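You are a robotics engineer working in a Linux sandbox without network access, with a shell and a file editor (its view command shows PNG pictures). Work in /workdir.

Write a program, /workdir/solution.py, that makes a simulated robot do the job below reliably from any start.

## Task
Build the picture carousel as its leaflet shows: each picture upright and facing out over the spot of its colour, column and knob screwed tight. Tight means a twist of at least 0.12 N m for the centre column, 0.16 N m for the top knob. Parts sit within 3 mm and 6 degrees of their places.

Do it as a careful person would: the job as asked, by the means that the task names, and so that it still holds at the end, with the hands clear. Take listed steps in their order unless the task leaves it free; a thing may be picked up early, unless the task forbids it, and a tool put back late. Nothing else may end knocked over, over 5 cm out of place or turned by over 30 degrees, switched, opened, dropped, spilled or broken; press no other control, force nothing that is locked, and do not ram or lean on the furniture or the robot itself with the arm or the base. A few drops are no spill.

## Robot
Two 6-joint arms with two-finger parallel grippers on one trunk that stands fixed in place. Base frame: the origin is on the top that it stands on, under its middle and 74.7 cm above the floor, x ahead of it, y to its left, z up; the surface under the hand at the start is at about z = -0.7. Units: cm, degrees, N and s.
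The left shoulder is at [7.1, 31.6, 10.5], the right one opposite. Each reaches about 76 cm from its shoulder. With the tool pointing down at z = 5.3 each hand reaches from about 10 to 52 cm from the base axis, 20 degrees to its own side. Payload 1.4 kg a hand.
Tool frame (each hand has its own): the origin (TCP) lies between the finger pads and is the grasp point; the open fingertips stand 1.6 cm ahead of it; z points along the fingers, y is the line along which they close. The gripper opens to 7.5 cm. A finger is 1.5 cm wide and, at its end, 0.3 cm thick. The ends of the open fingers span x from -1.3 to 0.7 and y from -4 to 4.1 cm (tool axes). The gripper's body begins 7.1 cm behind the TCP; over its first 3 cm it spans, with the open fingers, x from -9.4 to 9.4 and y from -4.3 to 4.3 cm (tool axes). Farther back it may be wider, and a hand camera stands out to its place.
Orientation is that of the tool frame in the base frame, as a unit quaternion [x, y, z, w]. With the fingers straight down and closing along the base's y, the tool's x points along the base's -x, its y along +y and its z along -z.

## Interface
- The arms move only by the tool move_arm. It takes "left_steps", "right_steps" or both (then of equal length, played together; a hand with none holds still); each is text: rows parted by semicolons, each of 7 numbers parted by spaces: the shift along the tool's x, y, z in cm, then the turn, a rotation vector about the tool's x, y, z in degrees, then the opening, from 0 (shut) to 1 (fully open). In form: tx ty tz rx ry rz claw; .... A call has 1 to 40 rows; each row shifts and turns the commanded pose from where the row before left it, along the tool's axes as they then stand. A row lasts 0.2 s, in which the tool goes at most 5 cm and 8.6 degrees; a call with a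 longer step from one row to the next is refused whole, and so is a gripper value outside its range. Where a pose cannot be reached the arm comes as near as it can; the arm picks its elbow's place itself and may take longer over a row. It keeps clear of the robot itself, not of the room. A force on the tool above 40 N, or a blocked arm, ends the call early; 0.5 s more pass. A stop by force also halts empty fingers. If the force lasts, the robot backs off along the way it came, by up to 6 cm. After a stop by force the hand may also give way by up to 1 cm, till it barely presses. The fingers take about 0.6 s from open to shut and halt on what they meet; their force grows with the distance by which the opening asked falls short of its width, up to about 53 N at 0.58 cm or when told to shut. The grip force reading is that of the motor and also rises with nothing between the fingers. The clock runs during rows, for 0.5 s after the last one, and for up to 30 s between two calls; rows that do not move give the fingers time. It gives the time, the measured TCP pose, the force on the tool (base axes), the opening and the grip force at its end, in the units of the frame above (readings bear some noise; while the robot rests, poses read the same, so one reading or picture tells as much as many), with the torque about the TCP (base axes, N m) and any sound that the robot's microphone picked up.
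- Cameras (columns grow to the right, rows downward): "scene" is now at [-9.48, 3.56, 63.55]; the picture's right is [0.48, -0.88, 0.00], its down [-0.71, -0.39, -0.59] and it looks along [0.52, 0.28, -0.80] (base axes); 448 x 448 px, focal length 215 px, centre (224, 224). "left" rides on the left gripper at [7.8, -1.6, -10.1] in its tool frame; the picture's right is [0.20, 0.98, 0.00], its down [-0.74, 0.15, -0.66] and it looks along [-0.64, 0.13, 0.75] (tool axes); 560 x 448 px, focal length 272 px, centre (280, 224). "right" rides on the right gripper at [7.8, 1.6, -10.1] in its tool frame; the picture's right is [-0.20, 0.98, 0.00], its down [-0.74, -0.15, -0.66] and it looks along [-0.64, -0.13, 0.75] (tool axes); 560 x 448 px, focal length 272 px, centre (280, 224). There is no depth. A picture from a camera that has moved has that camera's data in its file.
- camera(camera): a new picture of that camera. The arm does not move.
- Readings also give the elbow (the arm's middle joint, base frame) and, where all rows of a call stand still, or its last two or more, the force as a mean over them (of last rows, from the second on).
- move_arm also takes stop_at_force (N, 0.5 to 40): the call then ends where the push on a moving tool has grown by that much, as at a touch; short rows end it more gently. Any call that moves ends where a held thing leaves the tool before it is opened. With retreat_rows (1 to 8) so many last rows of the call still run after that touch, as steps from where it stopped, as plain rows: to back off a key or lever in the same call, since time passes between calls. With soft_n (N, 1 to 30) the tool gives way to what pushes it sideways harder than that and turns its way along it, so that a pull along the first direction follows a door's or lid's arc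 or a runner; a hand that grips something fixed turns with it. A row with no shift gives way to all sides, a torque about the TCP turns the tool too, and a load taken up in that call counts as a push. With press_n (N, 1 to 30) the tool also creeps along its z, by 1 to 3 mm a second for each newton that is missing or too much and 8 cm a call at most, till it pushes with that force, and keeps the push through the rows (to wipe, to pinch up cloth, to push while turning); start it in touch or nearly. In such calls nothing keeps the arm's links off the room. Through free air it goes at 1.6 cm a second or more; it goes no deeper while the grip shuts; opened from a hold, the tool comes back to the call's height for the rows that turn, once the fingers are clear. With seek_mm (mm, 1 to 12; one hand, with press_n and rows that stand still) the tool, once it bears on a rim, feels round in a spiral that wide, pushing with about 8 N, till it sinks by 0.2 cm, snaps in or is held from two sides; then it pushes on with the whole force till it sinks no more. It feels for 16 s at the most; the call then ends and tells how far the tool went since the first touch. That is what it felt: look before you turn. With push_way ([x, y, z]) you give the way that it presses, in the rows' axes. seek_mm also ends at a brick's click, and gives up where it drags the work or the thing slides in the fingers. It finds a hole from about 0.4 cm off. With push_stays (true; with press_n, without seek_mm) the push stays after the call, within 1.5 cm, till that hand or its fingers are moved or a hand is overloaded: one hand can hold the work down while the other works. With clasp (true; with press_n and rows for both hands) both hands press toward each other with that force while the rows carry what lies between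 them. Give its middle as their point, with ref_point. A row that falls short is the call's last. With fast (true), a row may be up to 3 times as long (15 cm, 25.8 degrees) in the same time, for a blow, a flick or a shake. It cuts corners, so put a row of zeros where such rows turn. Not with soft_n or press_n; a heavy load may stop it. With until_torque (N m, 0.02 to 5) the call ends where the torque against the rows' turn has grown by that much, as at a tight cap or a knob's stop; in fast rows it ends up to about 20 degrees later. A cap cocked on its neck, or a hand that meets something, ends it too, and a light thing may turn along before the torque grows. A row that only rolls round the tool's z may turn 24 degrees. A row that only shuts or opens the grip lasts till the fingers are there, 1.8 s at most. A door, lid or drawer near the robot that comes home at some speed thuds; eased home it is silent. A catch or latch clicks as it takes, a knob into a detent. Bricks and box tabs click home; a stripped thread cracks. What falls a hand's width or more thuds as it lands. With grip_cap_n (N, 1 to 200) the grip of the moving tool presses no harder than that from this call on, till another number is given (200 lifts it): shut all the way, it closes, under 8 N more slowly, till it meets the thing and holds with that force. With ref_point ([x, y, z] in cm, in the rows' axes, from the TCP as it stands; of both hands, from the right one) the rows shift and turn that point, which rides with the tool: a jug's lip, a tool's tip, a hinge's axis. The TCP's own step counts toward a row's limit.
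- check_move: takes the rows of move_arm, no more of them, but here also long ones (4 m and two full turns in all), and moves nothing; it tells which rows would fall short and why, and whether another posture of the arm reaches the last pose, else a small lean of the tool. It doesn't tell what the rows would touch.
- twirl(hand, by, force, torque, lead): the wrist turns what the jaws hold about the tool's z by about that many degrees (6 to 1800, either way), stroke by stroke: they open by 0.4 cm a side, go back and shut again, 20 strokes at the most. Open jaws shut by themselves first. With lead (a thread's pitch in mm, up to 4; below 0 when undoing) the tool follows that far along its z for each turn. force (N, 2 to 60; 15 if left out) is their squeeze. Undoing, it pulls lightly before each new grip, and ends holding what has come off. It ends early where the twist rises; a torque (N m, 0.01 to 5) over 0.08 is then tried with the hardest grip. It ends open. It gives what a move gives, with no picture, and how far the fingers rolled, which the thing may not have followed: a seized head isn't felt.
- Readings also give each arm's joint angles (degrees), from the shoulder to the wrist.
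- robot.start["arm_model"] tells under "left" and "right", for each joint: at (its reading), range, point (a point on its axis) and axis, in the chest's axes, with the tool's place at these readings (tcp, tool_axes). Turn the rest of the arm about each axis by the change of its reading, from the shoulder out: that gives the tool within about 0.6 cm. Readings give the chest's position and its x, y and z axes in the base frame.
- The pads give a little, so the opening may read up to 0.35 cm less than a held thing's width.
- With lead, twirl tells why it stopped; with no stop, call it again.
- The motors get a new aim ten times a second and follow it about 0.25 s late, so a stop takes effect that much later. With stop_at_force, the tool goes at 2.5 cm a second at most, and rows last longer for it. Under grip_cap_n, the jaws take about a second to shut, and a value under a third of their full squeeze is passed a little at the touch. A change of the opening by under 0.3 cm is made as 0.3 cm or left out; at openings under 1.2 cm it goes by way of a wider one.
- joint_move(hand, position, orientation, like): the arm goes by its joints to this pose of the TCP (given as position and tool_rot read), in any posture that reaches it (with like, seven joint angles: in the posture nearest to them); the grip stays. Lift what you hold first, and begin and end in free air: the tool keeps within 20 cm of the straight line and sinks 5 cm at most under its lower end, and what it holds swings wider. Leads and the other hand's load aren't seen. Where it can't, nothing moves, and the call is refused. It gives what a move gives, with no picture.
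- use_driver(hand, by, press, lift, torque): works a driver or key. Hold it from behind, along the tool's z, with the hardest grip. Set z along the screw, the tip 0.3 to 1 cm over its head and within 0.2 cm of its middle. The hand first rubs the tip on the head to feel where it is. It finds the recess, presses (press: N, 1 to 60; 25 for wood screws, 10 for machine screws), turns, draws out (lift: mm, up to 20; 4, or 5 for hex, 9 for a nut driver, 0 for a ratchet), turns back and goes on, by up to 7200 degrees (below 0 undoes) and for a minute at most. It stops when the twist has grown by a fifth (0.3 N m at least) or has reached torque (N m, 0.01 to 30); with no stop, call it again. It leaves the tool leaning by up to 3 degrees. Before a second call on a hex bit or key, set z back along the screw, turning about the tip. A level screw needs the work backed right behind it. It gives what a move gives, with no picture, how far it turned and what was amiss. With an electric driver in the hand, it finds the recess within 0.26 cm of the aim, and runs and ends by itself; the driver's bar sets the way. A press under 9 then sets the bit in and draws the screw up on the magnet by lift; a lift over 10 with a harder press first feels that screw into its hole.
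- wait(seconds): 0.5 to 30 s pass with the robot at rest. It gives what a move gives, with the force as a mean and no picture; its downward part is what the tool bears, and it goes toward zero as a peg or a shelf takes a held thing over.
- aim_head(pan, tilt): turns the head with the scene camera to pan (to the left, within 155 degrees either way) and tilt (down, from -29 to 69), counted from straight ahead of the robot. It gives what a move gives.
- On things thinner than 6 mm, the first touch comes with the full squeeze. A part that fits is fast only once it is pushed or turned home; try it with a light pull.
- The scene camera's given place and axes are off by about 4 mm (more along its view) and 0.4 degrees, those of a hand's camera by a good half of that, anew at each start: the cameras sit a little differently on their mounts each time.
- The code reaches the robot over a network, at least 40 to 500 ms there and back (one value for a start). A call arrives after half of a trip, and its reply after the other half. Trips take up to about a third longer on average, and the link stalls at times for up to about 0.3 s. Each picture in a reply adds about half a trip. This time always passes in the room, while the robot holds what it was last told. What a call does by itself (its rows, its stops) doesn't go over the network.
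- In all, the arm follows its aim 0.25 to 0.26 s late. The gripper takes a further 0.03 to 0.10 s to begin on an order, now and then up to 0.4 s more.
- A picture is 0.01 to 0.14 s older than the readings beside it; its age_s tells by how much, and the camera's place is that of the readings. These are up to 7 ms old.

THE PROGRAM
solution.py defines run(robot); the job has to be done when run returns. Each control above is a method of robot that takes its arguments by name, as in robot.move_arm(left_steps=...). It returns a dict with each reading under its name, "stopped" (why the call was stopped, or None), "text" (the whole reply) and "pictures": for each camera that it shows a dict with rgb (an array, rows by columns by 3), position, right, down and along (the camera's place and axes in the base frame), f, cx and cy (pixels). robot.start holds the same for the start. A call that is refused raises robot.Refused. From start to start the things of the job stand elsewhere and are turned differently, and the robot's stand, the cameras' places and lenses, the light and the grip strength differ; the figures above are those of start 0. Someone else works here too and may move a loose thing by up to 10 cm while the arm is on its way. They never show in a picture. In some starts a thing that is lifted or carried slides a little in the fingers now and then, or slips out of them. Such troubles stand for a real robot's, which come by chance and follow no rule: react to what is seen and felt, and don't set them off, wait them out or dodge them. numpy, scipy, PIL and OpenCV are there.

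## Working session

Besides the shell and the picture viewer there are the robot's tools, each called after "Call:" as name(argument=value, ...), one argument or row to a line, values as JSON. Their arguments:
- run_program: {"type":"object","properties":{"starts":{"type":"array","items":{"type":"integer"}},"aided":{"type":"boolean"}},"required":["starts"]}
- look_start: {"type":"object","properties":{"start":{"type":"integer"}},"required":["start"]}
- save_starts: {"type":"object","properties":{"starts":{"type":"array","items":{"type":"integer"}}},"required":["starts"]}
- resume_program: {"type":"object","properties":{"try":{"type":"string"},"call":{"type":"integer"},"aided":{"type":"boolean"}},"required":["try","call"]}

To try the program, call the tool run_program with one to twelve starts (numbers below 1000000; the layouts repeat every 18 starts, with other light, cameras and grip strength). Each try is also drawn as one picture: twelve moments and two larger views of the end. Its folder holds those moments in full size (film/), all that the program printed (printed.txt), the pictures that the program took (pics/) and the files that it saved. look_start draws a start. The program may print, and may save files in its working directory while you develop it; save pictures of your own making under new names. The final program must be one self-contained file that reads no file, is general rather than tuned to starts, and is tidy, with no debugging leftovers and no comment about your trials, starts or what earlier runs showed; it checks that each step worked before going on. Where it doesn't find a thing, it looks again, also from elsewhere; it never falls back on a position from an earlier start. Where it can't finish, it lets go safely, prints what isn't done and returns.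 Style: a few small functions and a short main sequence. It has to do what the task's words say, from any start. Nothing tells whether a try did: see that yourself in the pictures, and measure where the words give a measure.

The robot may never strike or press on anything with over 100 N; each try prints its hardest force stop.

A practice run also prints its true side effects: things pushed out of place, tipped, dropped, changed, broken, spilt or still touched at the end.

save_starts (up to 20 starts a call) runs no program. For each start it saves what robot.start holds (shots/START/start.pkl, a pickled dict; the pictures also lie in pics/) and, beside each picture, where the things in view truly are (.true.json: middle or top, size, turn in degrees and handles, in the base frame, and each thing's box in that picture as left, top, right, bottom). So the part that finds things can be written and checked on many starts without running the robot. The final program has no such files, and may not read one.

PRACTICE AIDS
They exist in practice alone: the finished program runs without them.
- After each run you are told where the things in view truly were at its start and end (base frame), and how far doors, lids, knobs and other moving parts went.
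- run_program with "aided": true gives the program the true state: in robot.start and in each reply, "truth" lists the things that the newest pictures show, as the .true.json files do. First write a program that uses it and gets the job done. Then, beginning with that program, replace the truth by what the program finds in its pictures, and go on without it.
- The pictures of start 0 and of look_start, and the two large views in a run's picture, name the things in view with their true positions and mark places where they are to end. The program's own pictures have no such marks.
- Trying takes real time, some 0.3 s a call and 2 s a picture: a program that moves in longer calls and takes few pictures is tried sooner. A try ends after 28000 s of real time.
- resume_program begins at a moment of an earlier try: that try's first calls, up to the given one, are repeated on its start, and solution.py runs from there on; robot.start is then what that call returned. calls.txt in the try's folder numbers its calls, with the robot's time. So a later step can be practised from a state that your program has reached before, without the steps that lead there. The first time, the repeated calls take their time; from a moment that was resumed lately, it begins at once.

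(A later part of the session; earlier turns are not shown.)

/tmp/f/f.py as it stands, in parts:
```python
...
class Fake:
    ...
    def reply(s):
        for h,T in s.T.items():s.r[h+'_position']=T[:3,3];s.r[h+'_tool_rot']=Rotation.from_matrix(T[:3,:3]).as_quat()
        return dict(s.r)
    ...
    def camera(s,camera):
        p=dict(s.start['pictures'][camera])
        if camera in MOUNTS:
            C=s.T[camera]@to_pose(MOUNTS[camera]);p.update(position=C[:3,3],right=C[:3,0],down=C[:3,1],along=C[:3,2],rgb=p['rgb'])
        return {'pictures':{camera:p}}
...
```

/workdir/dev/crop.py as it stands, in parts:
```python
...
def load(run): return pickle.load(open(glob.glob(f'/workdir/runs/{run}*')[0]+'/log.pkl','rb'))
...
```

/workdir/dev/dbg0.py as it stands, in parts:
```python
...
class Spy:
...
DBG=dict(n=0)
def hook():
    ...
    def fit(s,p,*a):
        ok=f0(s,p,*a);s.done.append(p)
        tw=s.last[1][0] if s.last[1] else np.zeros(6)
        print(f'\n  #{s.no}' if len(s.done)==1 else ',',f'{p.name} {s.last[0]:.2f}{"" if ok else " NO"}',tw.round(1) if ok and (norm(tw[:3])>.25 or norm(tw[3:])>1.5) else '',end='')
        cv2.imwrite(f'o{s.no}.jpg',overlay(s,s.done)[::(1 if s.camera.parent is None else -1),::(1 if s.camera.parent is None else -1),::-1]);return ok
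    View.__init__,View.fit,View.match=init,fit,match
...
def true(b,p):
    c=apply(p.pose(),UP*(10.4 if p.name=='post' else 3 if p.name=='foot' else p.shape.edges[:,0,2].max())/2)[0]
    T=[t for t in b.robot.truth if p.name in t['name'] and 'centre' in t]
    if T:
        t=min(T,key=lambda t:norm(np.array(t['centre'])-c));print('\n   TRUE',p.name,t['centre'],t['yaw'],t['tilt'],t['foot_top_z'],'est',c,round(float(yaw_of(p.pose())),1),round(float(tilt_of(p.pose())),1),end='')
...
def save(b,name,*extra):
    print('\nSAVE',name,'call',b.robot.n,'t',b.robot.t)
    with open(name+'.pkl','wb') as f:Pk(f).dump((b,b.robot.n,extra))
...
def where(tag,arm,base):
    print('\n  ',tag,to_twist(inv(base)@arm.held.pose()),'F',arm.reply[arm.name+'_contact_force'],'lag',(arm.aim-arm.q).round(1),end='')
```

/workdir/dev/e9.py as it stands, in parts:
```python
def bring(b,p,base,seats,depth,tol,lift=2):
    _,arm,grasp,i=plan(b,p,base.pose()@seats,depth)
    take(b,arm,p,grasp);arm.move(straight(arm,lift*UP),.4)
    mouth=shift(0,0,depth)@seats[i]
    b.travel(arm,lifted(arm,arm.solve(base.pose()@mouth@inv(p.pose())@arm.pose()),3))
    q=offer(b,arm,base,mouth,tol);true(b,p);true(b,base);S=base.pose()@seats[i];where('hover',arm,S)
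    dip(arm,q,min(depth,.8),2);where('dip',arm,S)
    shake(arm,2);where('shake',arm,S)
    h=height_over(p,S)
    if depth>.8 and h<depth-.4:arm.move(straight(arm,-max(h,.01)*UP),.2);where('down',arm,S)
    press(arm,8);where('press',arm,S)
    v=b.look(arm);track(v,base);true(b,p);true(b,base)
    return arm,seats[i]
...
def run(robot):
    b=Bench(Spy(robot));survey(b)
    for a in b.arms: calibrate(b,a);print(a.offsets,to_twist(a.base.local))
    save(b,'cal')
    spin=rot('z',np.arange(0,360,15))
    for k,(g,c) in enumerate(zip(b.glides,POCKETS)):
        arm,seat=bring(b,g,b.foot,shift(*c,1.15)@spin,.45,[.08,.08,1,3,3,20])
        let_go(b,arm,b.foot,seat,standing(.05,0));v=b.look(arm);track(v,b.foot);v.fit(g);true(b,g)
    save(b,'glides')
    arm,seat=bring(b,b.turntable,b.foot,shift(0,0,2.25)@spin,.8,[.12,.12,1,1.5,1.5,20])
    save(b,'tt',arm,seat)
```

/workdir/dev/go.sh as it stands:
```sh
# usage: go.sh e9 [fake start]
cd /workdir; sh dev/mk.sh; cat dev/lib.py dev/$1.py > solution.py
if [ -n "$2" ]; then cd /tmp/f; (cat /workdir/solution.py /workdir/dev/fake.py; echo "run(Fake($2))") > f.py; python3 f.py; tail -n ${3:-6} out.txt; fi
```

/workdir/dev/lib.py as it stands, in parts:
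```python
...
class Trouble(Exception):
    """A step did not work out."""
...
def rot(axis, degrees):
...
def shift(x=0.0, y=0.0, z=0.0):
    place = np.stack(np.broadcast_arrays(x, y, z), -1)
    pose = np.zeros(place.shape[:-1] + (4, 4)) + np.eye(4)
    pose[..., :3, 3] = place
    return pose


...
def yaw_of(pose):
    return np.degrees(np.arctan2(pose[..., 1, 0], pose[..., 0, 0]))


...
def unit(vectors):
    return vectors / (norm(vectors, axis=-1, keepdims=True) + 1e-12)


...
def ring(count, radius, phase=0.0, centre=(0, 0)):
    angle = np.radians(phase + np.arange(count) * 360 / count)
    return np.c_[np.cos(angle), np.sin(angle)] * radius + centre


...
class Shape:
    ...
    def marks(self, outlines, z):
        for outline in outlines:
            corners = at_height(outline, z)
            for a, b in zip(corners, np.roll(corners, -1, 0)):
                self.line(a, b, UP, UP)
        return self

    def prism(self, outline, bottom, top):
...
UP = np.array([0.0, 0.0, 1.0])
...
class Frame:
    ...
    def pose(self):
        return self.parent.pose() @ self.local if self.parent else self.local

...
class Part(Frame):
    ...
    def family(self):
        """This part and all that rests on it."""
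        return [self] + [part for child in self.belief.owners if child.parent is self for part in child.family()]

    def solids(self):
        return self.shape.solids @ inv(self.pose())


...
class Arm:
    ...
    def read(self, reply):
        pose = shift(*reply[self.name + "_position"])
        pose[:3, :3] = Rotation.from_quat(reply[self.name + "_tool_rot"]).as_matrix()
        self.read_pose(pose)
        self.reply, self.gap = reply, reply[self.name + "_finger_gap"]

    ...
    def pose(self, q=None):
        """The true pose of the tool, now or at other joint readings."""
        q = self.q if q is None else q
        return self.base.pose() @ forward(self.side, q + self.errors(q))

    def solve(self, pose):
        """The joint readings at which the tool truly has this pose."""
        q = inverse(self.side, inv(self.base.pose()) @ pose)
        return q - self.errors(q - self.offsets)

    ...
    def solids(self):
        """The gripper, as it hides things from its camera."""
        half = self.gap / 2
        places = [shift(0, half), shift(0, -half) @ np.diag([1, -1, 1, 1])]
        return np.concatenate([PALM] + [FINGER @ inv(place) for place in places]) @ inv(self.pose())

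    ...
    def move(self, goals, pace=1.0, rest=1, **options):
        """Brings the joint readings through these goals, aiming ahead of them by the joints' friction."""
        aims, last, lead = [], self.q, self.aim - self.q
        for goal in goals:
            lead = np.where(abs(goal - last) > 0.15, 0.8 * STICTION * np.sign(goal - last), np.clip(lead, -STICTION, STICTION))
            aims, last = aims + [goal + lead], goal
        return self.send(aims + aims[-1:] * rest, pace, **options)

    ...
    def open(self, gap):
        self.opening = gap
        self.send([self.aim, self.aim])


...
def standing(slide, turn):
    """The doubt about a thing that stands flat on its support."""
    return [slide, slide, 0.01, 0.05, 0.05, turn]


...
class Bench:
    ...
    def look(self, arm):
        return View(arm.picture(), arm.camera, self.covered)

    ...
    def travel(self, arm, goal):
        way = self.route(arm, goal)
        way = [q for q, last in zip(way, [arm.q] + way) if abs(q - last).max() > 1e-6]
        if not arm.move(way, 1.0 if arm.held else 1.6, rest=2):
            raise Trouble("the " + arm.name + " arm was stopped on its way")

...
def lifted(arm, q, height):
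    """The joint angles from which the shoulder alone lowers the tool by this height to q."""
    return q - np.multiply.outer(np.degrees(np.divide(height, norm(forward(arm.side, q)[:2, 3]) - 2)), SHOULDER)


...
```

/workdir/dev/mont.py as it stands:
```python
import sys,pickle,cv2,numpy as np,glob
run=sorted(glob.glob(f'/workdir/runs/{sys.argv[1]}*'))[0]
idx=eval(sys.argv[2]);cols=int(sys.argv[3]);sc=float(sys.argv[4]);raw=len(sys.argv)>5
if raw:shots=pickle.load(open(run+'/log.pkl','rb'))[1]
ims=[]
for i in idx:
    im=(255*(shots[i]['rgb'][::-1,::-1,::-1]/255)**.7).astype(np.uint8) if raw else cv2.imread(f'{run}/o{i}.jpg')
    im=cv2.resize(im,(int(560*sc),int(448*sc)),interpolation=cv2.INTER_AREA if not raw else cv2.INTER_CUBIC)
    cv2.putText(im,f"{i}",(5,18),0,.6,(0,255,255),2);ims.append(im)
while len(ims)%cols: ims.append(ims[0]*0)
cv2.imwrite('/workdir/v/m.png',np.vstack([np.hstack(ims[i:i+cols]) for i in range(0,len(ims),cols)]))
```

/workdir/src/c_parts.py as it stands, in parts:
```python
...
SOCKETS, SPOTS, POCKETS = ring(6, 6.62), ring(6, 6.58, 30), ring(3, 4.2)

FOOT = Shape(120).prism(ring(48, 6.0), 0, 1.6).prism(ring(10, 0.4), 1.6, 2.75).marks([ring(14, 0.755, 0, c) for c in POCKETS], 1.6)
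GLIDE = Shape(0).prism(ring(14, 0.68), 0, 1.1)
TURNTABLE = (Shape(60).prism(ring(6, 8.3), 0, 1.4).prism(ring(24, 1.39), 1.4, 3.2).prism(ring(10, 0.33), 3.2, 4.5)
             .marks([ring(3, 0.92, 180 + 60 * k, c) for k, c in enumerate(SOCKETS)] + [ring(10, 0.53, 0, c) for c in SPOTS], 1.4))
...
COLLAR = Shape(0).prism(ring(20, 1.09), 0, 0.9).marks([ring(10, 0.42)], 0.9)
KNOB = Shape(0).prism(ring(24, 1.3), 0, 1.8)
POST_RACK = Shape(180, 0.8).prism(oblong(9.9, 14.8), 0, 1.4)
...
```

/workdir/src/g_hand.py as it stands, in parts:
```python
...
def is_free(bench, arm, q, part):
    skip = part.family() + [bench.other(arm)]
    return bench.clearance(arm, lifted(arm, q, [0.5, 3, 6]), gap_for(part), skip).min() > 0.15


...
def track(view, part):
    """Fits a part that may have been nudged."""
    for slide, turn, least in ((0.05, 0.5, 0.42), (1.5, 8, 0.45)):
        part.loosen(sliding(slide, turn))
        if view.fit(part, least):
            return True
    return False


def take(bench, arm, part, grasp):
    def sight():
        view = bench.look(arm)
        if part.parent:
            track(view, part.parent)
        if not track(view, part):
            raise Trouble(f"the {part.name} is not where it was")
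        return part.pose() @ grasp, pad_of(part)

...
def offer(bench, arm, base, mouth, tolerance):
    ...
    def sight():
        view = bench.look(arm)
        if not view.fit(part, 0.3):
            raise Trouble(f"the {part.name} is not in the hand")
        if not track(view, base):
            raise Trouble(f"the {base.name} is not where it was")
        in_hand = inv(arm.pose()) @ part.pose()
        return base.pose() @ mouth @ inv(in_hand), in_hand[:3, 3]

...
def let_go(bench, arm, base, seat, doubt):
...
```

```bash
cd /workdir; python3 dev/mont.py 016_start10 "[17,33,35,38]" 2 1.45; cat dev/fitshape.py | head -50; ls runs/016_start10/pics | head -5
```

```text
from rep import *
def fitshape(part,builder,init,views,keys=None,own=True):
    keys=keys or list(init);x=np.r_[[init[k] for k in keys],np.zeros(3)];n=len(keys)
    P0=part.pose()
    def edges(x): return moved(P0@shift(x[n],x[n+1])@rot('z',x[n+2]),builder(**{**init,**dict(zip(keys,x))}).edges)
    for span in (5,3,2,2):
        E=edges(x);part.shape=builder(**{**init,**dict(zip(keys,x))});dE=[]
        for e in np.eye(n+3):
            E1=edges(x+e*1e-6);s=1e-6
            if E1.shape!=E.shape:E1=edges(x-e*1e-6);s=-1e-6
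            dE.append((E1[:,0]-E[:,0])/s if E1.shape==E.shape else 0*E[:,0])
        A=np.eye(n+3)*.5;b=np.zeros(n+3)
        for v,C,so in views:
            sight=unit(C[:3,3]-E[:,0]);f=(E[:,2:]*sight[:,None]).sum(2)>0;bend=(E[:,2]*E[:,3]).sum(1)
            u,ac=v.trace(inv(C),E);ok=np.where((bend>.8)&(bend<.9999),f[:,0]!=f[:,1],f.any(1))&(u>5).all(1)&(u<[554,442]).all(1)&~hidden(E[:,0],C[:3,3],np.concatenate([so]+[p.solids() for p in parts]))
            if ok.sum()<12 or norm(C[:3,3]-P0[:3,3])>36:continue
            ac=unit(ac[ok]);g,w=v.snap(u[ok],ac,span);w=w/(1+(g*3/span)**2)
            J=np.array([((v.project(apply(inv(C),E[ok,0]+d[ok]*1e-3))-u[ok])*ac).sum(1)/1e-3 for d in dE]).T
            K=v.motion(inv(C)@P0,moved(inv(P0),E[ok]))*[.05,.05,.04,.1,.1,.1];W=np.diag(w/.25);W=W-W@K@inv(np.eye(6)+K.T@W@K)@K.T@W
            A+=J.T@W@J;b+=J.T@W@g
        x+=np.linalg.solve(A,b)
    print(part.name,{k:f'{v:.3f}~{s:.2f}' for k,v,s in zip(keys,x,np.sqrt(np.diag(inv(A))))},x[n:])
D=lambda f:{k:v.default for k,v in inspect.signature(f).parameters.items()}
if __name__=='__main__':
  for i in range(31): view(i).fit(tt)
  def add(n,s,par,P,d):
    p=Part(B,n,s,par,P,d);parts.append(p);return p
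  d=[.03,.03,.01,.05,.05,.3]
  rack=add('rack',board_shape(9.8,14.6),None,shift(*np.mean([t[:3,3] for t in T('post')],0))@rot('z',yaw_of(T('post')[0])+60),d)
  prack=add('prack',board_shape(16,16.8),None,shift(*np.mean([t[:3,3] for t in T('picture')],0))@rot('z',yaw_of(T('picture')[0])+90),d)
  tray=add('tray',board_shape(8.6,22,.4,0,-.4),None,T('glide')[2]@rot('z',-90),d)
  foot=add('foot',foot_shape(rs=4.25,phase=90),None,T('foot')[0],d);roof=add('roof',roof_shape(),None,T('roof')[0],d)
  posts=[add('post',post_shape(),None,P@shift(0,0,.6),d) for P in T('post')];pics=[add('pic',picture_shape(),None,P@shift(0,0,.4),d) for P in T('picture')]
  gl=[add('glide',glide_shape(),None,P@shift(0,0,.4),d) for P in T('glide')];col=add('collar',collar_shape(),None,T('collar')[0]@shift(0,0,.4),d);knob=add('knob',knob_shape(),None,tray.pose()@shift(0,-7.4,.4),d)
  print([to_twist(inv(tray.pose())@g.pose()) for g in gl+[col]])
  views=[]
  for i in range(31):
    v=view(i);v.fit(tt);views.append((v,v.camera.pose(),v.camera.parent.solids()))
  fitshape(tt,turntable_shape,D(turntable_shape),views)
  fitshape(roof,roof_shape,D(roof_shape),views)
  fitshape(foot,foot_shape,dict(D(foot_shape),rs=4.25,phase=90),views,['R','top','rs','hole','piv','ph'])
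  fitshape(rack,board_shape,dict(a=9.8,b=14.6,h=1.6),views)
  fitshape(prack,board_shape,dict(a=16,b=16.8,h=1.6),views)
  for p in posts[:3]:fitshape(p,post_shape,D(post_shape),views)
  for p in gl:fitshape(p,glide_shape,D(glide_shape),views)
  fitshape(col,collar_shape,D(collar_shape),views);fitshape(knob,knob_shape,D(knob_shape),views)
  fitshape(tray,lambda a,b,h:Shape(180).marks([oblong(a,b)+[0,-.4]],h),dict(a=8.6,b=22,h=.8),views)
  show([overlay(view(i),parts,1.5)[::-1,::-1] for i in (0,11,21,25)],2)
000_left.json
000_left.png
000_right.json
000_right.png
000_scene.json
```

View /workdir/v/m.png

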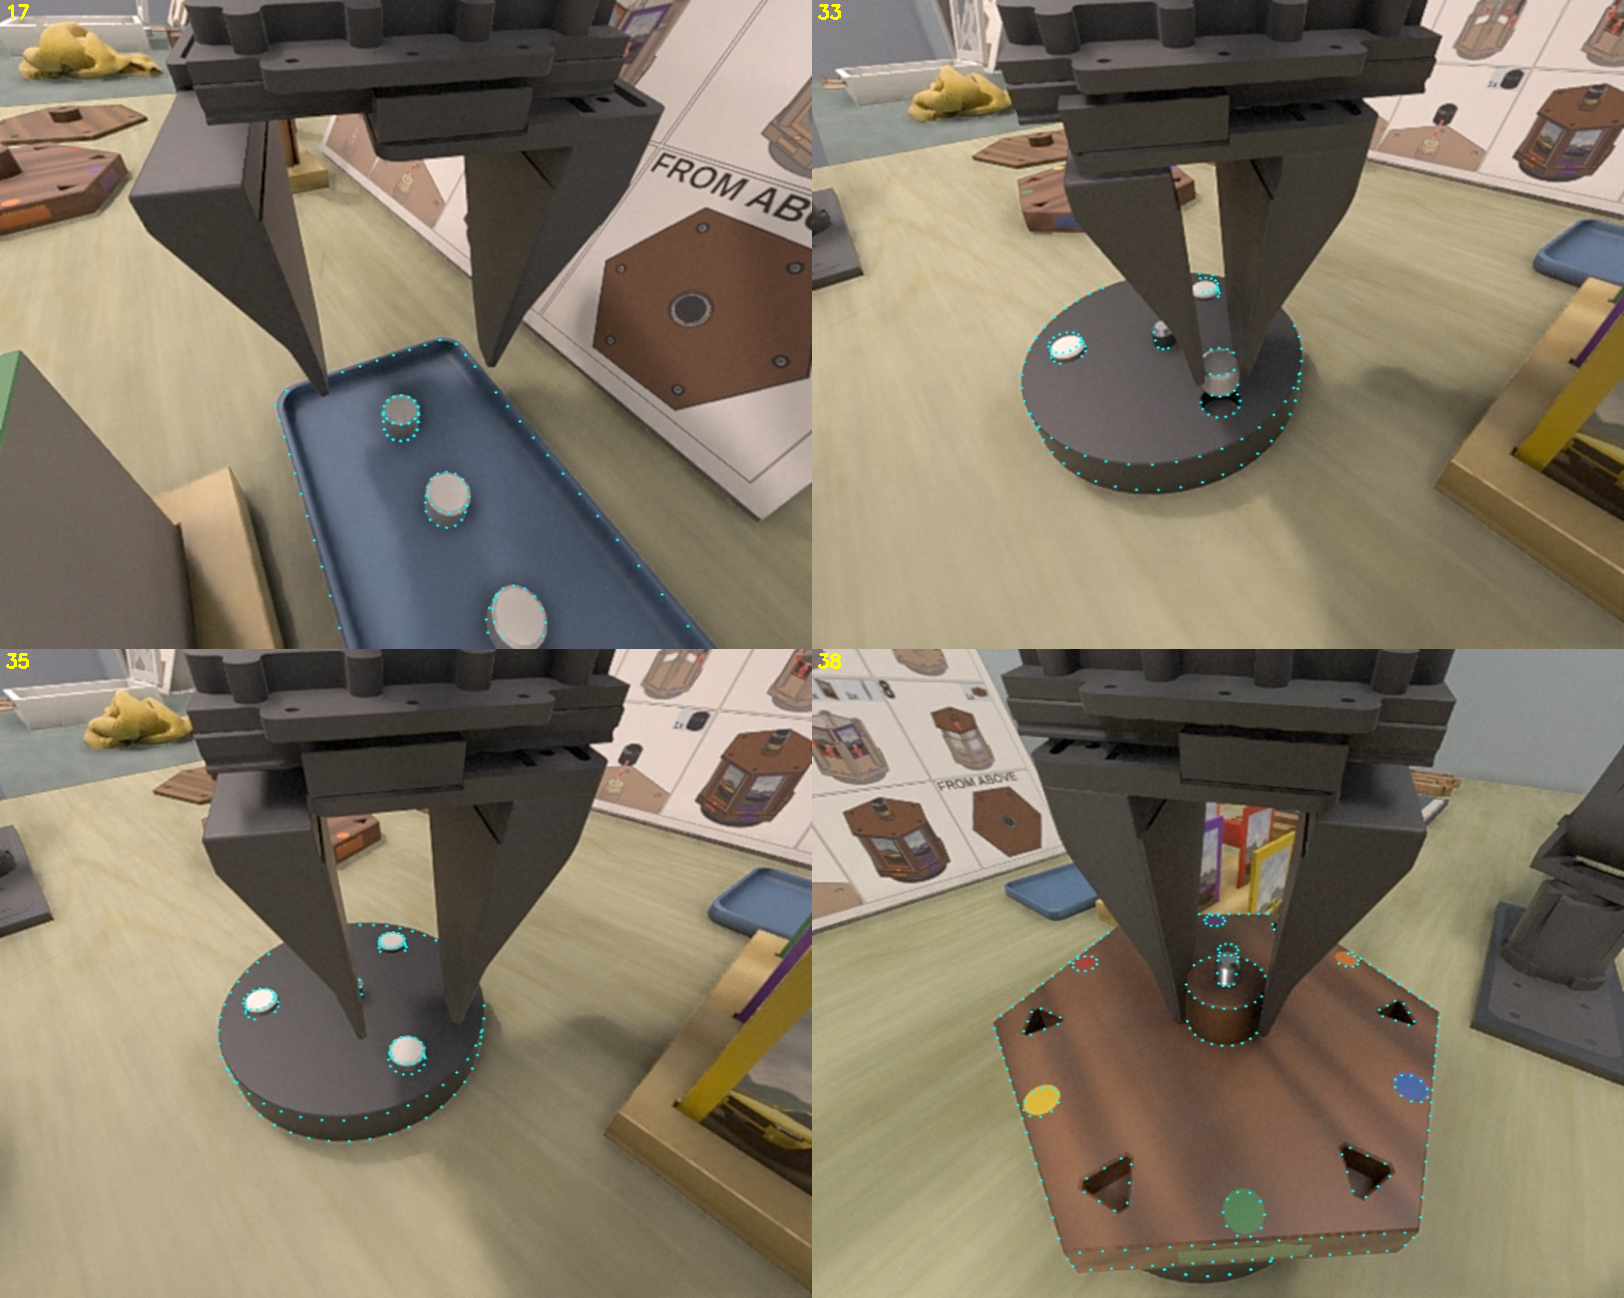

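```bash
cd /workdir; ls runs/016_start10/pics | tail -4; tail -3 runs/016_start10/calls.txt; python3 - <<'E'
import json,glob
seen={}
for f in glob.glob('runs/016_start10/pics/*.true.json')+glob.glob('shots/*/pics/*.true.json'):
    for t in json.load(open(f))['things']:
        if t['name'] not in seen and 'centre' in t: seen[t['name']]=t
for t in seen.values(): print({k:v for k,v in t.items() if k not in('box','centre')})
E
```

```text
156_left.json
156_left.png
163_left.json
163_left.png
130 254.2 s move_arm
131 256.8 s move_arm
132 257.0 s camera
{'name': 'carousel foot', 'size': [12.0, 12.0, 3.0], 'yaw': -30.0, 'tilt': 0, 'foot_top_z': [-0.2, 2.8]}
{'name': 'nylon glide', 'size': [1.4, 1.4, 1.1], 'yaw': 83.0, 'tilt': 0, 'foot_top_z': [0.2, 1.3]}
{'name': 'turntable', 'size': [16.6, 14.4, 4.5], 'yaw': -95.0, 'tilt': 0, 'foot_top_z': [-0.2, 4.3]}
{'name': 'grooved post', 'size': [1.9, 2.2, 10.4], 'yaw': -61.0, 'tilt': 0, 'foot_top_z': [0.4, 10.8]}
{'name': 'small red picture', 'size': [5.6, 0.3, 8.6], 'yaw': -91.0, 'tilt': 0, 'foot_top_z': [0.2, 8.8]}
{'name': 'small yellow picture', 'size': [5.6, 0.3, 8.6], 'yaw': -91.0, 'tilt': 0, 'foot_top_z': [0.2, 8.8]}
{'name': 'small green picture', 'size': [5.6, 0.3, 8.6], 'yaw': -91.0, 'tilt': 0, 'foot_top_z': [0.2, 8.8]}
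{'name': 'small blue picture', 'size': [5.6, 0.3, 8.6], 'yaw': -91.0, 'tilt': 0, 'foot_top_z': [0.2, 8.8]}
{'name': 'small orange picture', 'size': [5.6, 0.3, 8.6], 'yaw': -91.0, 'tilt': 0, 'foot_top_z': [0.2, 8.8]}
{'name': 'small purple picture', 'size': [5.6, 0.3, 8.6], 'yaw': -91.0, 'tilt': 0, 'foot_top_z': [0.2, 8.8]}
{'name': 'carousel roof', 'size': [16.6, 14.4, 1.8], 'yaw': 168.0, 'tilt': 0, 'foot_top_z': [-0.2, 1.6]}
{'name': 'brass collar', 'size': [2.2, 2.2, 0.9], 'yaw': 90.0, 'tilt': 0, 'foot_top_z': [-0.4, 0.5]}
{'name': 'centre column', 'size': [2.2, 2.2, 10.4], 'yaw': -52.0, 'tilt': 0, 'foot_top_z': [-0.2, 10.1]}
{'name': 'top knob', 'size': [2.6, 2.6, 2.0], 'yaw': -88.0, 'tilt': 0, 'foot_top_z': [0.2, 2.2]}
```

```bash
cd /workdir; python3 - <<'E'
s=open('src/c_parts.py').read()
s=s.replace("prism(ring(48, 6.0), 0, 1.6).prism(ring(10, 0.4), 1.6, 2.75).marks([ring(14, 0.755, 0, c) for c in POCKETS], 1.6)","prism(ring(48, 6.0), 0, 2.0).prism(ring(10, 0.4), 2.0, 2.75).marks([ring(14, 0.755, 0, c) for c in POCKETS], 2.0)")
s=s.replace("prism(ring(24, 1.3), 0, 1.8)","prism(ring(24, 1.3), 0, 1.95)").replace("prism(ring(10, 0.33), 3.2, 4.5)","prism(ring(10, 0.33), 3.2, 4.25)")
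open('src/c_parts.py','w').write(s)
s=open('src/g_hand.py').read()
s=s.replace('''        if not track(view, base):
            raise Trouble(f"the {base.name} is not where it was")
        in_hand''','''        if part is not bench.turntable and not track(view, base):
            raise Trouble(f"the {base.name} is not where it was")
        in_hand''')
s=s.replace('''        if part.parent:
            track(view, part.parent)
        if not track(view, part):
''','''        if part.parent and not track(view, part.parent) or not track(view, part):
''')
s=s.replace("((0.05, 0.5, 0.42), (1.5, 8, 0.45))","((0.05, 0.5, 0.4), (2, 8, 0.42))")
open('src/g_hand.py','w').write(s)
s=open('dev/dbg0.py').read()
s=s.replace("        cv2.imwrite(f'o{s.no}.jpg'","""        if ok and s.camera.parent and DBG.get('log',1):
            P=[o for o in p.belief.owners if isinstance(o,Part)];s.good=getattr(s,'good',[])+p.family()
            pickle.dump(dict(png=cv2.imencode('.png',s.rgb)[1],f=s.focal,c=s.centre,C=s.camera.pose(),parts=[(o.name,o.pose(),o.solids(),o in s.good) for o in P],hand=s.camera.parent.solids()),open(f'v{s.no}.pkl','wb'))
        cv2.imwrite(f'o{s.no}.jpg'""")
open('dev/dbg0.py','w').write(s)
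s=open('dev/e9.py').read()
s=s.replace('''    b.travel(arm,lifted(''','''    if p is b.turntable:
        T=base.pose()@mouth@inv(p.pose())@arm.pose();away=unit((T-T@arm.camera.local)[:3,3]*[1,1,0])
        b.travel(arm,arm.solve(shift(*(8*away+4*UP))@T));track(b.look(arm),base)
    b.travel(arm,lifted(''')
s+='''    t=b.turntable;c=t.pose()[:3,3];T=arm.pose()
    for a in (-15,-30,-45):
        arm.move([arm.solve(shift(*c)@rot('z',a)@shift(*-c)@T)],.5);where('twist',arm,b.foot.pose()@seat);print(arm.reply[arm.name+'_torque'])
    b.look(arm).fit(t);true(b,t);true(b,b.foot)
    let_go(b,arm,b.foot,shift(0,0,2.3)@rot('z',yaw_of(inv(b.foot.pose())@t.pose())),standing(.03,3));v=b.look(arm);track(v,b.foot);true(b,t)
    save(b,'tt2')
    arm,seat=bring(b,b.column,t,shift(0,0,4.0)@spin,.5,[.1,.1,1,1.5,1.5,20])
    save(b,'col',arm,seat)
'''
s=s.replace("shift(*c,1.15)@spin,.45","shift(*c,1.2)@spin,.8").replace("shift(0,0,2.25)@spin,.8","shift(0,0,2.3)@spin,.7")
open('dev/e9.py','w').write(s)
s=open('src/g_hand.py').read()
s=s.replace("lifted(arm, q, [0.5, 3, 6])","lifted(arm, q, [0.9, 3, 6])")
open('src/g_hand.py','w').write(s)
E
sh dev/go.sh e9 10
```

```text
   hover [ 0.07 -0.02  1.45 -0.05 -1.57 -0.02] F [-0.1, -0.1, -0.8] lag [-0. -0. -0. -0. -0. -0.]
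   dip [-0.09  0.01 -0.29  0.04  1.32  0.02] F [-0.1, -0.1, -0.8] lag [-0. -0. -0.  0. -0. -0.]
   shake [-0.09  0.01 -0.29  0.04  1.32  0.02] F [-0.1, -0.1, -0.8] lag [-0. -0. -0. -0. -0. -0.]
   press [-3.61  0.11 -3.13  0.2   9.56  0.07] F [-0.1, -0.1, -0.8] lag [-0. -0. -0. -0. -0. -0.]
  #46 turntable 0.90 
SAVE col call 141 t 207.19999999999752
```

Call:
run_program(
  starts=[10,7],
  aided=true,
)

```text
start 10: the program ran to its end; ended at 100 s after 46 calls; force stops 0; side effects: none; picture: runs/017_start10/film.png
truly, at the start (base frame, cm): carousel foot middle [19.8, -3.1, 0.8], turned -66.0 degrees; nylon glide middle [45.4, -14.7, 0.3], turned 86.0 degrees; nylon glide middle [45.1, -18.3, 0.3], turned 86.0 degrees; nylon glide middle [44.9, -21.9, 0.3], turned 86.0 degrees; turntable middle [29.0, 19.2, 1.6], turned 13.0 degrees; grooved post middle [44.7, 22.1, 5.1], turned -60.0 degrees; grooved post middle [44.6, 17.3, 5.1], turned -60.0 degrees; grooved post middle [44.6, 12.5, 5.1], turned -60.0 degrees; grooved post middle [49.5, 22.0, 5.1], turned -60.0 degrees; grooved post middle [49.4, 17.2, 5.1], turned -60.0 degrees; grooved post middle [49.4, 12.4, 5.1], turned -60.0 degrees; small red picture middle [31.2, -27.0, 4.0], turned -90.0 degrees; small yellow picture middle [25.1, -18.2, 4.0], turned -90.0 degrees; small green picture middle [37.5, -18.3, 4.0], turned -90.0 degrees; small blue picture middle [25.0, -27.0, 4.0], turned -90.0 degrees; small orange picture middle [37.4, -27.1, 4.0], turned -90.0 degrees
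truly, at the end (base frame, cm): carousel foot middle [19.8, -3.1, 0.8], turned -66.0 degrees; nylon glide middle [47.4, -13.5, 0.3], turned 79.0 degrees; nylon glide middle [45.1, -18.3, 0.3], turned 86.0 degrees; nylon glide middle [44.9, -21.9, 0.3], turned 86.0 degrees; turntable middle [29.0, 19.2, 1.6], turned 13.0 degrees; grooved post middle [44.7, 22.1, 5.1], turned -60.0 degrees; grooved post middle [44.6, 17.3, 5.1], turned -60.0 degrees; grooved post middle [44.6, 12.5, 5.1], turned -60.0 degrees; grooved post middle [49.5, 22.0, 5.1], turned -60.0 degrees; grooved post middle [49.4, 17.2, 5.1], turned -60.0 degrees; grooved post middle [49.4, 12.4, 5.1], turned -60.0 degrees; small red picture middle [31.2, -27.0, 4.0], turned -90.0 degrees; small yellow picture middle [25.1, -18.2, 4.0], turned -90.0 degrees; small green picture middle [37.5, -18.3, 4.0], turned -90.0 degrees; small blue picture middle [25.0, -27.0, 4.0], turned -90.0 degrees; small orange picture middle [37.4, -27.1, 4.0], turned -90.0 degrees

start 7: the program ran to its end; ended at 267 s after 134 calls; force stops 0; side effects: none; picture: runs/017_start7/film.png
truly, at the start (base frame, cm): carousel foot middle [23.2, -2.4, 1.0], turned 8.0 degrees; nylon glide middle [41.3, -10.5, 0.4], turned 81.0 degrees; nylon glide middle [40.7, -14.0, 0.4], turned 81.0 degrees; nylon glide middle [40.1, -17.6, 0.4], turned 81.0 degrees; turntable middle [24.8, 19.0, 1.7], turned 146.0 degrees; grooved post middle [44.7, 20.0, 5.3], turned -67.0 degrees; grooved post middle [44.2, 15.2, 5.3], turned -67.0 degrees; grooved post middle [43.6, 10.4, 5.3], turned -67.0 degrees; grooved post middle [49.5, 19.4, 5.3], turned -67.0 degrees; grooved post middle [49.0, 14.6, 5.3],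 turned -67.0 degrees; grooved post middle [48.4, 9.9, 5.3], turned -67.0 degrees; small red picture middle [26.1, -27.4, 4.2], turned -97.0 degrees; small yellow picture middle [20.9, -17.9, 4.2], turned -97.0 degrees; small green picture middle [33.2, -19.4, 4.2], turned -97.0 degrees; small blue picture middle [19.9, -26.7, 4.2], turned -97.0 degrees; small orange picture middle [32.2, -28.1, 4.2], turned -97.0 degrees
truly, at the end (base frame, cm): carousel foot middle [23.2, -2.4, 1.0], turned 8.0 degrees; turntable middle [24.8, 19.0, 1.7], turned 146.0 degrees; grooved post middle [44.7, 20.0, 5.3], turned -67.0 degrees; grooved post middle [44.2, 15.2, 5.3], turned -67.0 degrees; grooved post middle [43.6, 10.4, 5.3], turned -67.0 degrees; grooved post middle [49.5, 19.4, 5.3], turned -67.0 degrees; grooved post middle [49.0, 14.6, 5.3], turned -67.0 degrees; grooved post middle [48.4, 9.9, 5.3], turned -67.0 degrees; small red picture middle [26.1, -27.4, 4.2], turned -97.0 degrees; small yellow picture middle [20.9, -17.9, 4.2], turned -97.0 degrees; small green picture middle [33.2, -19.4, 4.2], turned -97.0 degrees; small blue picture middle [19.9, -26.7, 4.2], turned -97.0 degrees; small orange picture middle [32.2, -28.1, 4.2], turned -97.0 degrees; small purple picture middle [27.1, -18.7, 4.2], turned -97.0 degrees; carousel roof middle [29.9, 39.8, 0.4], turned 92.0 degrees; brass collar middle [39.4, -21.3, 0.3], turned 81.0 degrees
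```

```bash
cd /workdir; for d in $(ls runs | tail -2); do echo; echo == $d; grep -A3 -E "^   press" runs/$d/out.txt | head -n 15 | grep -v foot.*est; sed -n '/SAVE glides/,$p' runs/$d/out.txt; done
```

```text
== 017_start10

== 017_start7
   press [-0.18 -0.02  0.34 -1.16  2.13 -0.35] F [0.4, 0.0, 8.2] lag [ 0.   1.8  1.4 -0.1  0.   0. ]
  #22 foot 0.63 
   TRUE glide [27.1, -4.1, 1.5] 111.0 0 [0.9, 2.0] est [26.12 -4.16  2.06] 21.9 2.4
--
   press [-0.27  0.03  0.49 -0.68  1.34 -0.58] F [-0.9, 1.4, 7.9] lag [ 0.   1.9  1.3 -0.4 -0.   0. ]
  #28 foot 0.66 
   TRUE glide [22.6, 1.7, 1.5] 126.0 0 [1.0, 2.1] est [21.64  1.58  2.2 ] 36.9 1.5
--
   press [-0.31 -0.04  0.44 -1.41  3.33 -4.46] F [0.7, -0.2, 7.7] lag [-0.1  1.6  1.1 -1.   0.   0. ]
  #36 foot 0.80 
   TRUE glide [19.9, -5.1, 1.6] 121.0 16 [0.8, 2.4] est [18.88 -5.26  2.16] 33.3 3.6
SAVE glides call 133 t 260.7

PLAN turntable t=260.7 call=133 (0.01, 'left', 'pitch', 10, [33.0, -13.0, 135.0, 43.0, 90.0, 1.0], 1)             ~~~~~^^^^^^^^^^^^^^^^^^^^^^^^^^^^^^^^^^^^^^^^^^^^^^^^^^^^^^^^^^^^^^^^^^^^
  File "solution.py", line 1086, in bring
    take(b,arm,p,grasp);arm.move(straight(arm,lift*UP),.4)
    ~~~~^^^^^^^^^^^^^^^
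  File "solution.py", line 925, in take
    bench.travel(arm, lifted(arm, arm.solve(part.pose() @ grasp), overlap(part) + 3))
    ~~~~~~~~~~~~^^^^^^^^^^^^^^^^^^^^^^^^^^^^^^^^^^^^^^^^^^^^^^^^^^^^^^^^^^^^^^^^^^^^^
  File "solution.py", line 710, in travel
    way = self.route(arm, goal)
  File "solution.py", line 707, in route
    raise Trouble("there is no clear way for the " + arm.name + " arm")
<run_path>.Trouble: there is no clear way for the left arm
```

```bash
cd /workdir; sed -n '/SAVE cal/,$p' runs/017_start10/out.txt | cut -c1-250 | head -8;  cut -c1-260 runs/017_start7/out.txt | head -42; python3 dev/mont.py 017_start7 "[17,21,22,36]" 2 1.3
```

```text
SAVE cal call 38 t 85.0

PLAN glide t=85.0 call=38 (0.13, 'right', 'pitch', 10, [22.0, 36.0, 80.0, 56.0, 84.0, -32.0], 22)
  #16 tray 0.56 , glide 0.72  [miss 7.5 J156] [miss 1.5 J1] [miss 0.2 J6]
  #17 tray 0.63 , glide 0.69  [miss 0.2 J6]             ~~~~~^^^^^^^^^^^^^^^^^^^^^^^^^^^^^^^^^^^^^^^^^^^^^^^^^^^^^
  File "solution.py", line 1086, in bring
    take(b,arm,p,grasp);arm.move(straight(arm,lift*UP),.4)
    ~~~~^^^^^^^^^^^^^^^

  #0 picture rack 0.71 [ 0.  -0.   0.5  0.   0.2  0. ], tray 0.75 [ 0.  -0.   0.8 -0.  -0.3 -0.1]
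  #1 picture rack 0.73 [-0.   0.   0.5 -0.   0.3 -0. ], turntable 0.66 [0.  0.  0.4 0.  0.1 0. ], roof 0.75 , post rack 0.57 , foot 0.83 , tray 0.75 [-0.   0.   0.7 -0.  -0.2  0. ], column 0.68 [ 0.4  0.2 -2.8 -0.   0.1 -3.3]
  #2 turntable 0.87 [-0.  -1.8  0.5 -3.5 -3.3  2.2], foot 0.80 [ 0.2  0.1 -0.4  0.3 -0.   0.6], roof 0.83 [ 0.1  0.3 -0.3 -0.2  0.1 -0.3], post rack 0.70 
  #3 turntable 0.86 [ 0.1 -0.3  0.1  0.   0.4 -0.1], foot 0.89 [ 0.1 -0.  -0.3  0.4  0.1  0.1], tray 0.57 [-0.2  0.6  0.3 -0.2 -0.2  0.4]
  #4 roof 0.83 [ 0.3  0.2 -0.3 -0.5  0.  -0.2]
  #5 turntable 0.77 , foot 0.79 [ 0.  -0.1 -0.3  0.4  0.1 -0.1], roof 0.85 , post rack 0.66 , tray 0.62 
  #6 foot 0.82 , picture rack 0.61 , tray 0.59 [-0.1  0.2  0.2 -0.2 -0.1  0. ]
  #7 roof 0.83 [-0.4  0.1 -0.2 -0.1  0.7  0.2], turntable 0.72 
  #8 turntable 0.77 , foot 0.86 [ 0.1 -0.1 -0.3  0.2  0.   0.1], picture rack 0.64 , post rack 0.67 [ 0.2  -0.56  0.63  3.83 -0.77 -2.37] [ 7.54 30.31  0.08  0.22  0.02 -0.09]

  #9 picture rack 0.78 [ 0.8  1.2  0.3  2.9 -2.1  0. ], foot 0.86 , post rack 0.66 [-0.4 -0.4  0.4  0.3 -0.1 -0. ], tray 0.51 
  #10 picture rack 0.78 , turntable 0.69 , foot 0.86 , tray 0.59 
  #11 foot 0.83 [ 0.  -0.5 -0.3 -0.8 -0.2 -0.2], picture rack 0.63 , post rack 0.72 [-0.2 -0.1  0.1 -0.1 -0.1 -0. ], tray 0.61 
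  #12 picture rack 0.74 , foot 0.87 , tray 0.49 NO 
  #13 turntable 0.81 [-0.2  0.3  0.  -0.1  0.5  0.3], roof 0.78 [ 0.1  0.1 -0.4 -0.4 -0.1 -0.1], post rack 0.73 
  #14 foot 0.87 , turntable 0.73 [ 0.1  0.3  0.1  0.2 -0.1 -0. ], roof 0.81 [-0.   0.4 -0.4 -0.4 -0.1 -0.2]
  #15 picture rack 0.71 , turntable 0.66 [ 0.1  0.2  0.3  0.3 -0.   0. ], foot 0.89 , roof 0.71 [-0.   0.2 -0.2 -0.1  0.  -0. ], post rack 0.60 [-0.3 -0.4  0.2 -0.  -0.1 -0. ], tray 0.56 [ 0.14 -0.49  0.12  2.61  2.24 -0.83] [  6.39 -29.56   0.47  -0.14  -0.26

SAVE cal call 38 t 82.6

PLAN glide t=82.6 call=38 (0.02, 'right', 'pitch', 10, [29.0, 29.0, 91.0, 47.0, 89.0, 9.0], 3)
  #16 tray 0.56 , glide 0.73  [miss 4.6 J135] [miss 2.4 J136] [miss 0.5 J5]
  #17 tray 0.58 , glide 0.63  [miss 1.0 J46]   grip 1.25 pad on part [0.13 0.   0.87]
  #18 glide 0.50 , foot 0.70  [miss 4.1 J36] [miss 3.5 J136] [miss 2.7 J36] [miss 1.5 J46] [miss 1.0 J46]
  #19 glide 0.64 , foot 0.64  [miss 1.2 J46] [miss 0.9 J6] [miss 2.3 J46] [miss 2.3 J46] [miss 0.8 J6]
  #20 glide 0.73 , foot 0.64  [miss 2.3 J46] [miss 2.0 J36] [miss 3.7 J46] [miss 1.8 J4] [miss 1.1 J46]
  #21 glide 0.55 , foot 0.65  [miss 1.0 J6]
   TRUE glide [27.3, -3.9, 2.7] 111.0 2 [2.1, 3.3] est [26.4  -3.98  3.3 ] 22.1 0.3
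   TRUE foot [23.2, -2.4, 1.0] 8.0 0 [-0.5, 2.4] est [22.35 -2.49  1.44] -22.6 0.1
   hover [ 0.2   0.05  1.62 -0.23  0.09 -0.33] F [-0.5, -1.3, 0.7] lag [ 0.2  1.   0.5  0.6 -0.5  0.7]
   dip [-0.13 -0.06  0.32 -1.08  2.17 -0.41] F [-0.8, -1.9, 7.1] lag [ 0.3  2.3  0.3  0.9 -0.3  0.6]
   shake [-0.14 -0.05  0.31 -1.18  2.1  -0.46] F [-1.7, -3.3, 6.8] lag [ 0.2  2.4  0.2  0.1 -0.2 -0. ]
   press [-0.18 -0.02  0.34 -1.16  2.13 -0.35] F [0.4, 0.0, 8.2] lag [ 0.   1.8  1.4 -0.1  0.   0. ]
  #22 foot 0.63 
   TRUE glide [27.1, -4.1, 1.5] 111.0 0 [0.9, 2.0] est [26.12 -4.16  2.06] 21.9 2.4
   TRUE foot [23.2, -2.4, 1.0] 8.0 0 [-0.5, 2.4] est [22.3  -2.47  1.43] -22.6 0.1
  #23 foot 0.67 , glide 0.82 
   TRUE glide [27.1, -4.1, 1.2] 111.0 0 [0.7, 1.8] est [26.17 -4.12  1.69] 22.5 0.1
PLAN glide t=155.5 call=75 (0.02, 'right', 'pitch', 10, [24.0, 24.0, 98.0, 45.0, 88.0, 4.0], 4)
  #24 tray 0.56 , glide 0.70  [miss 5.2 J146] [miss 0.8 J5] [miss 2.1 J456] [miss 0.6 J46]
  #25 tray 0.46 , glide 0.70  [miss 0.4 J4]   grip 1.25 pad on part [-0.1  -0.08  0.77]
```

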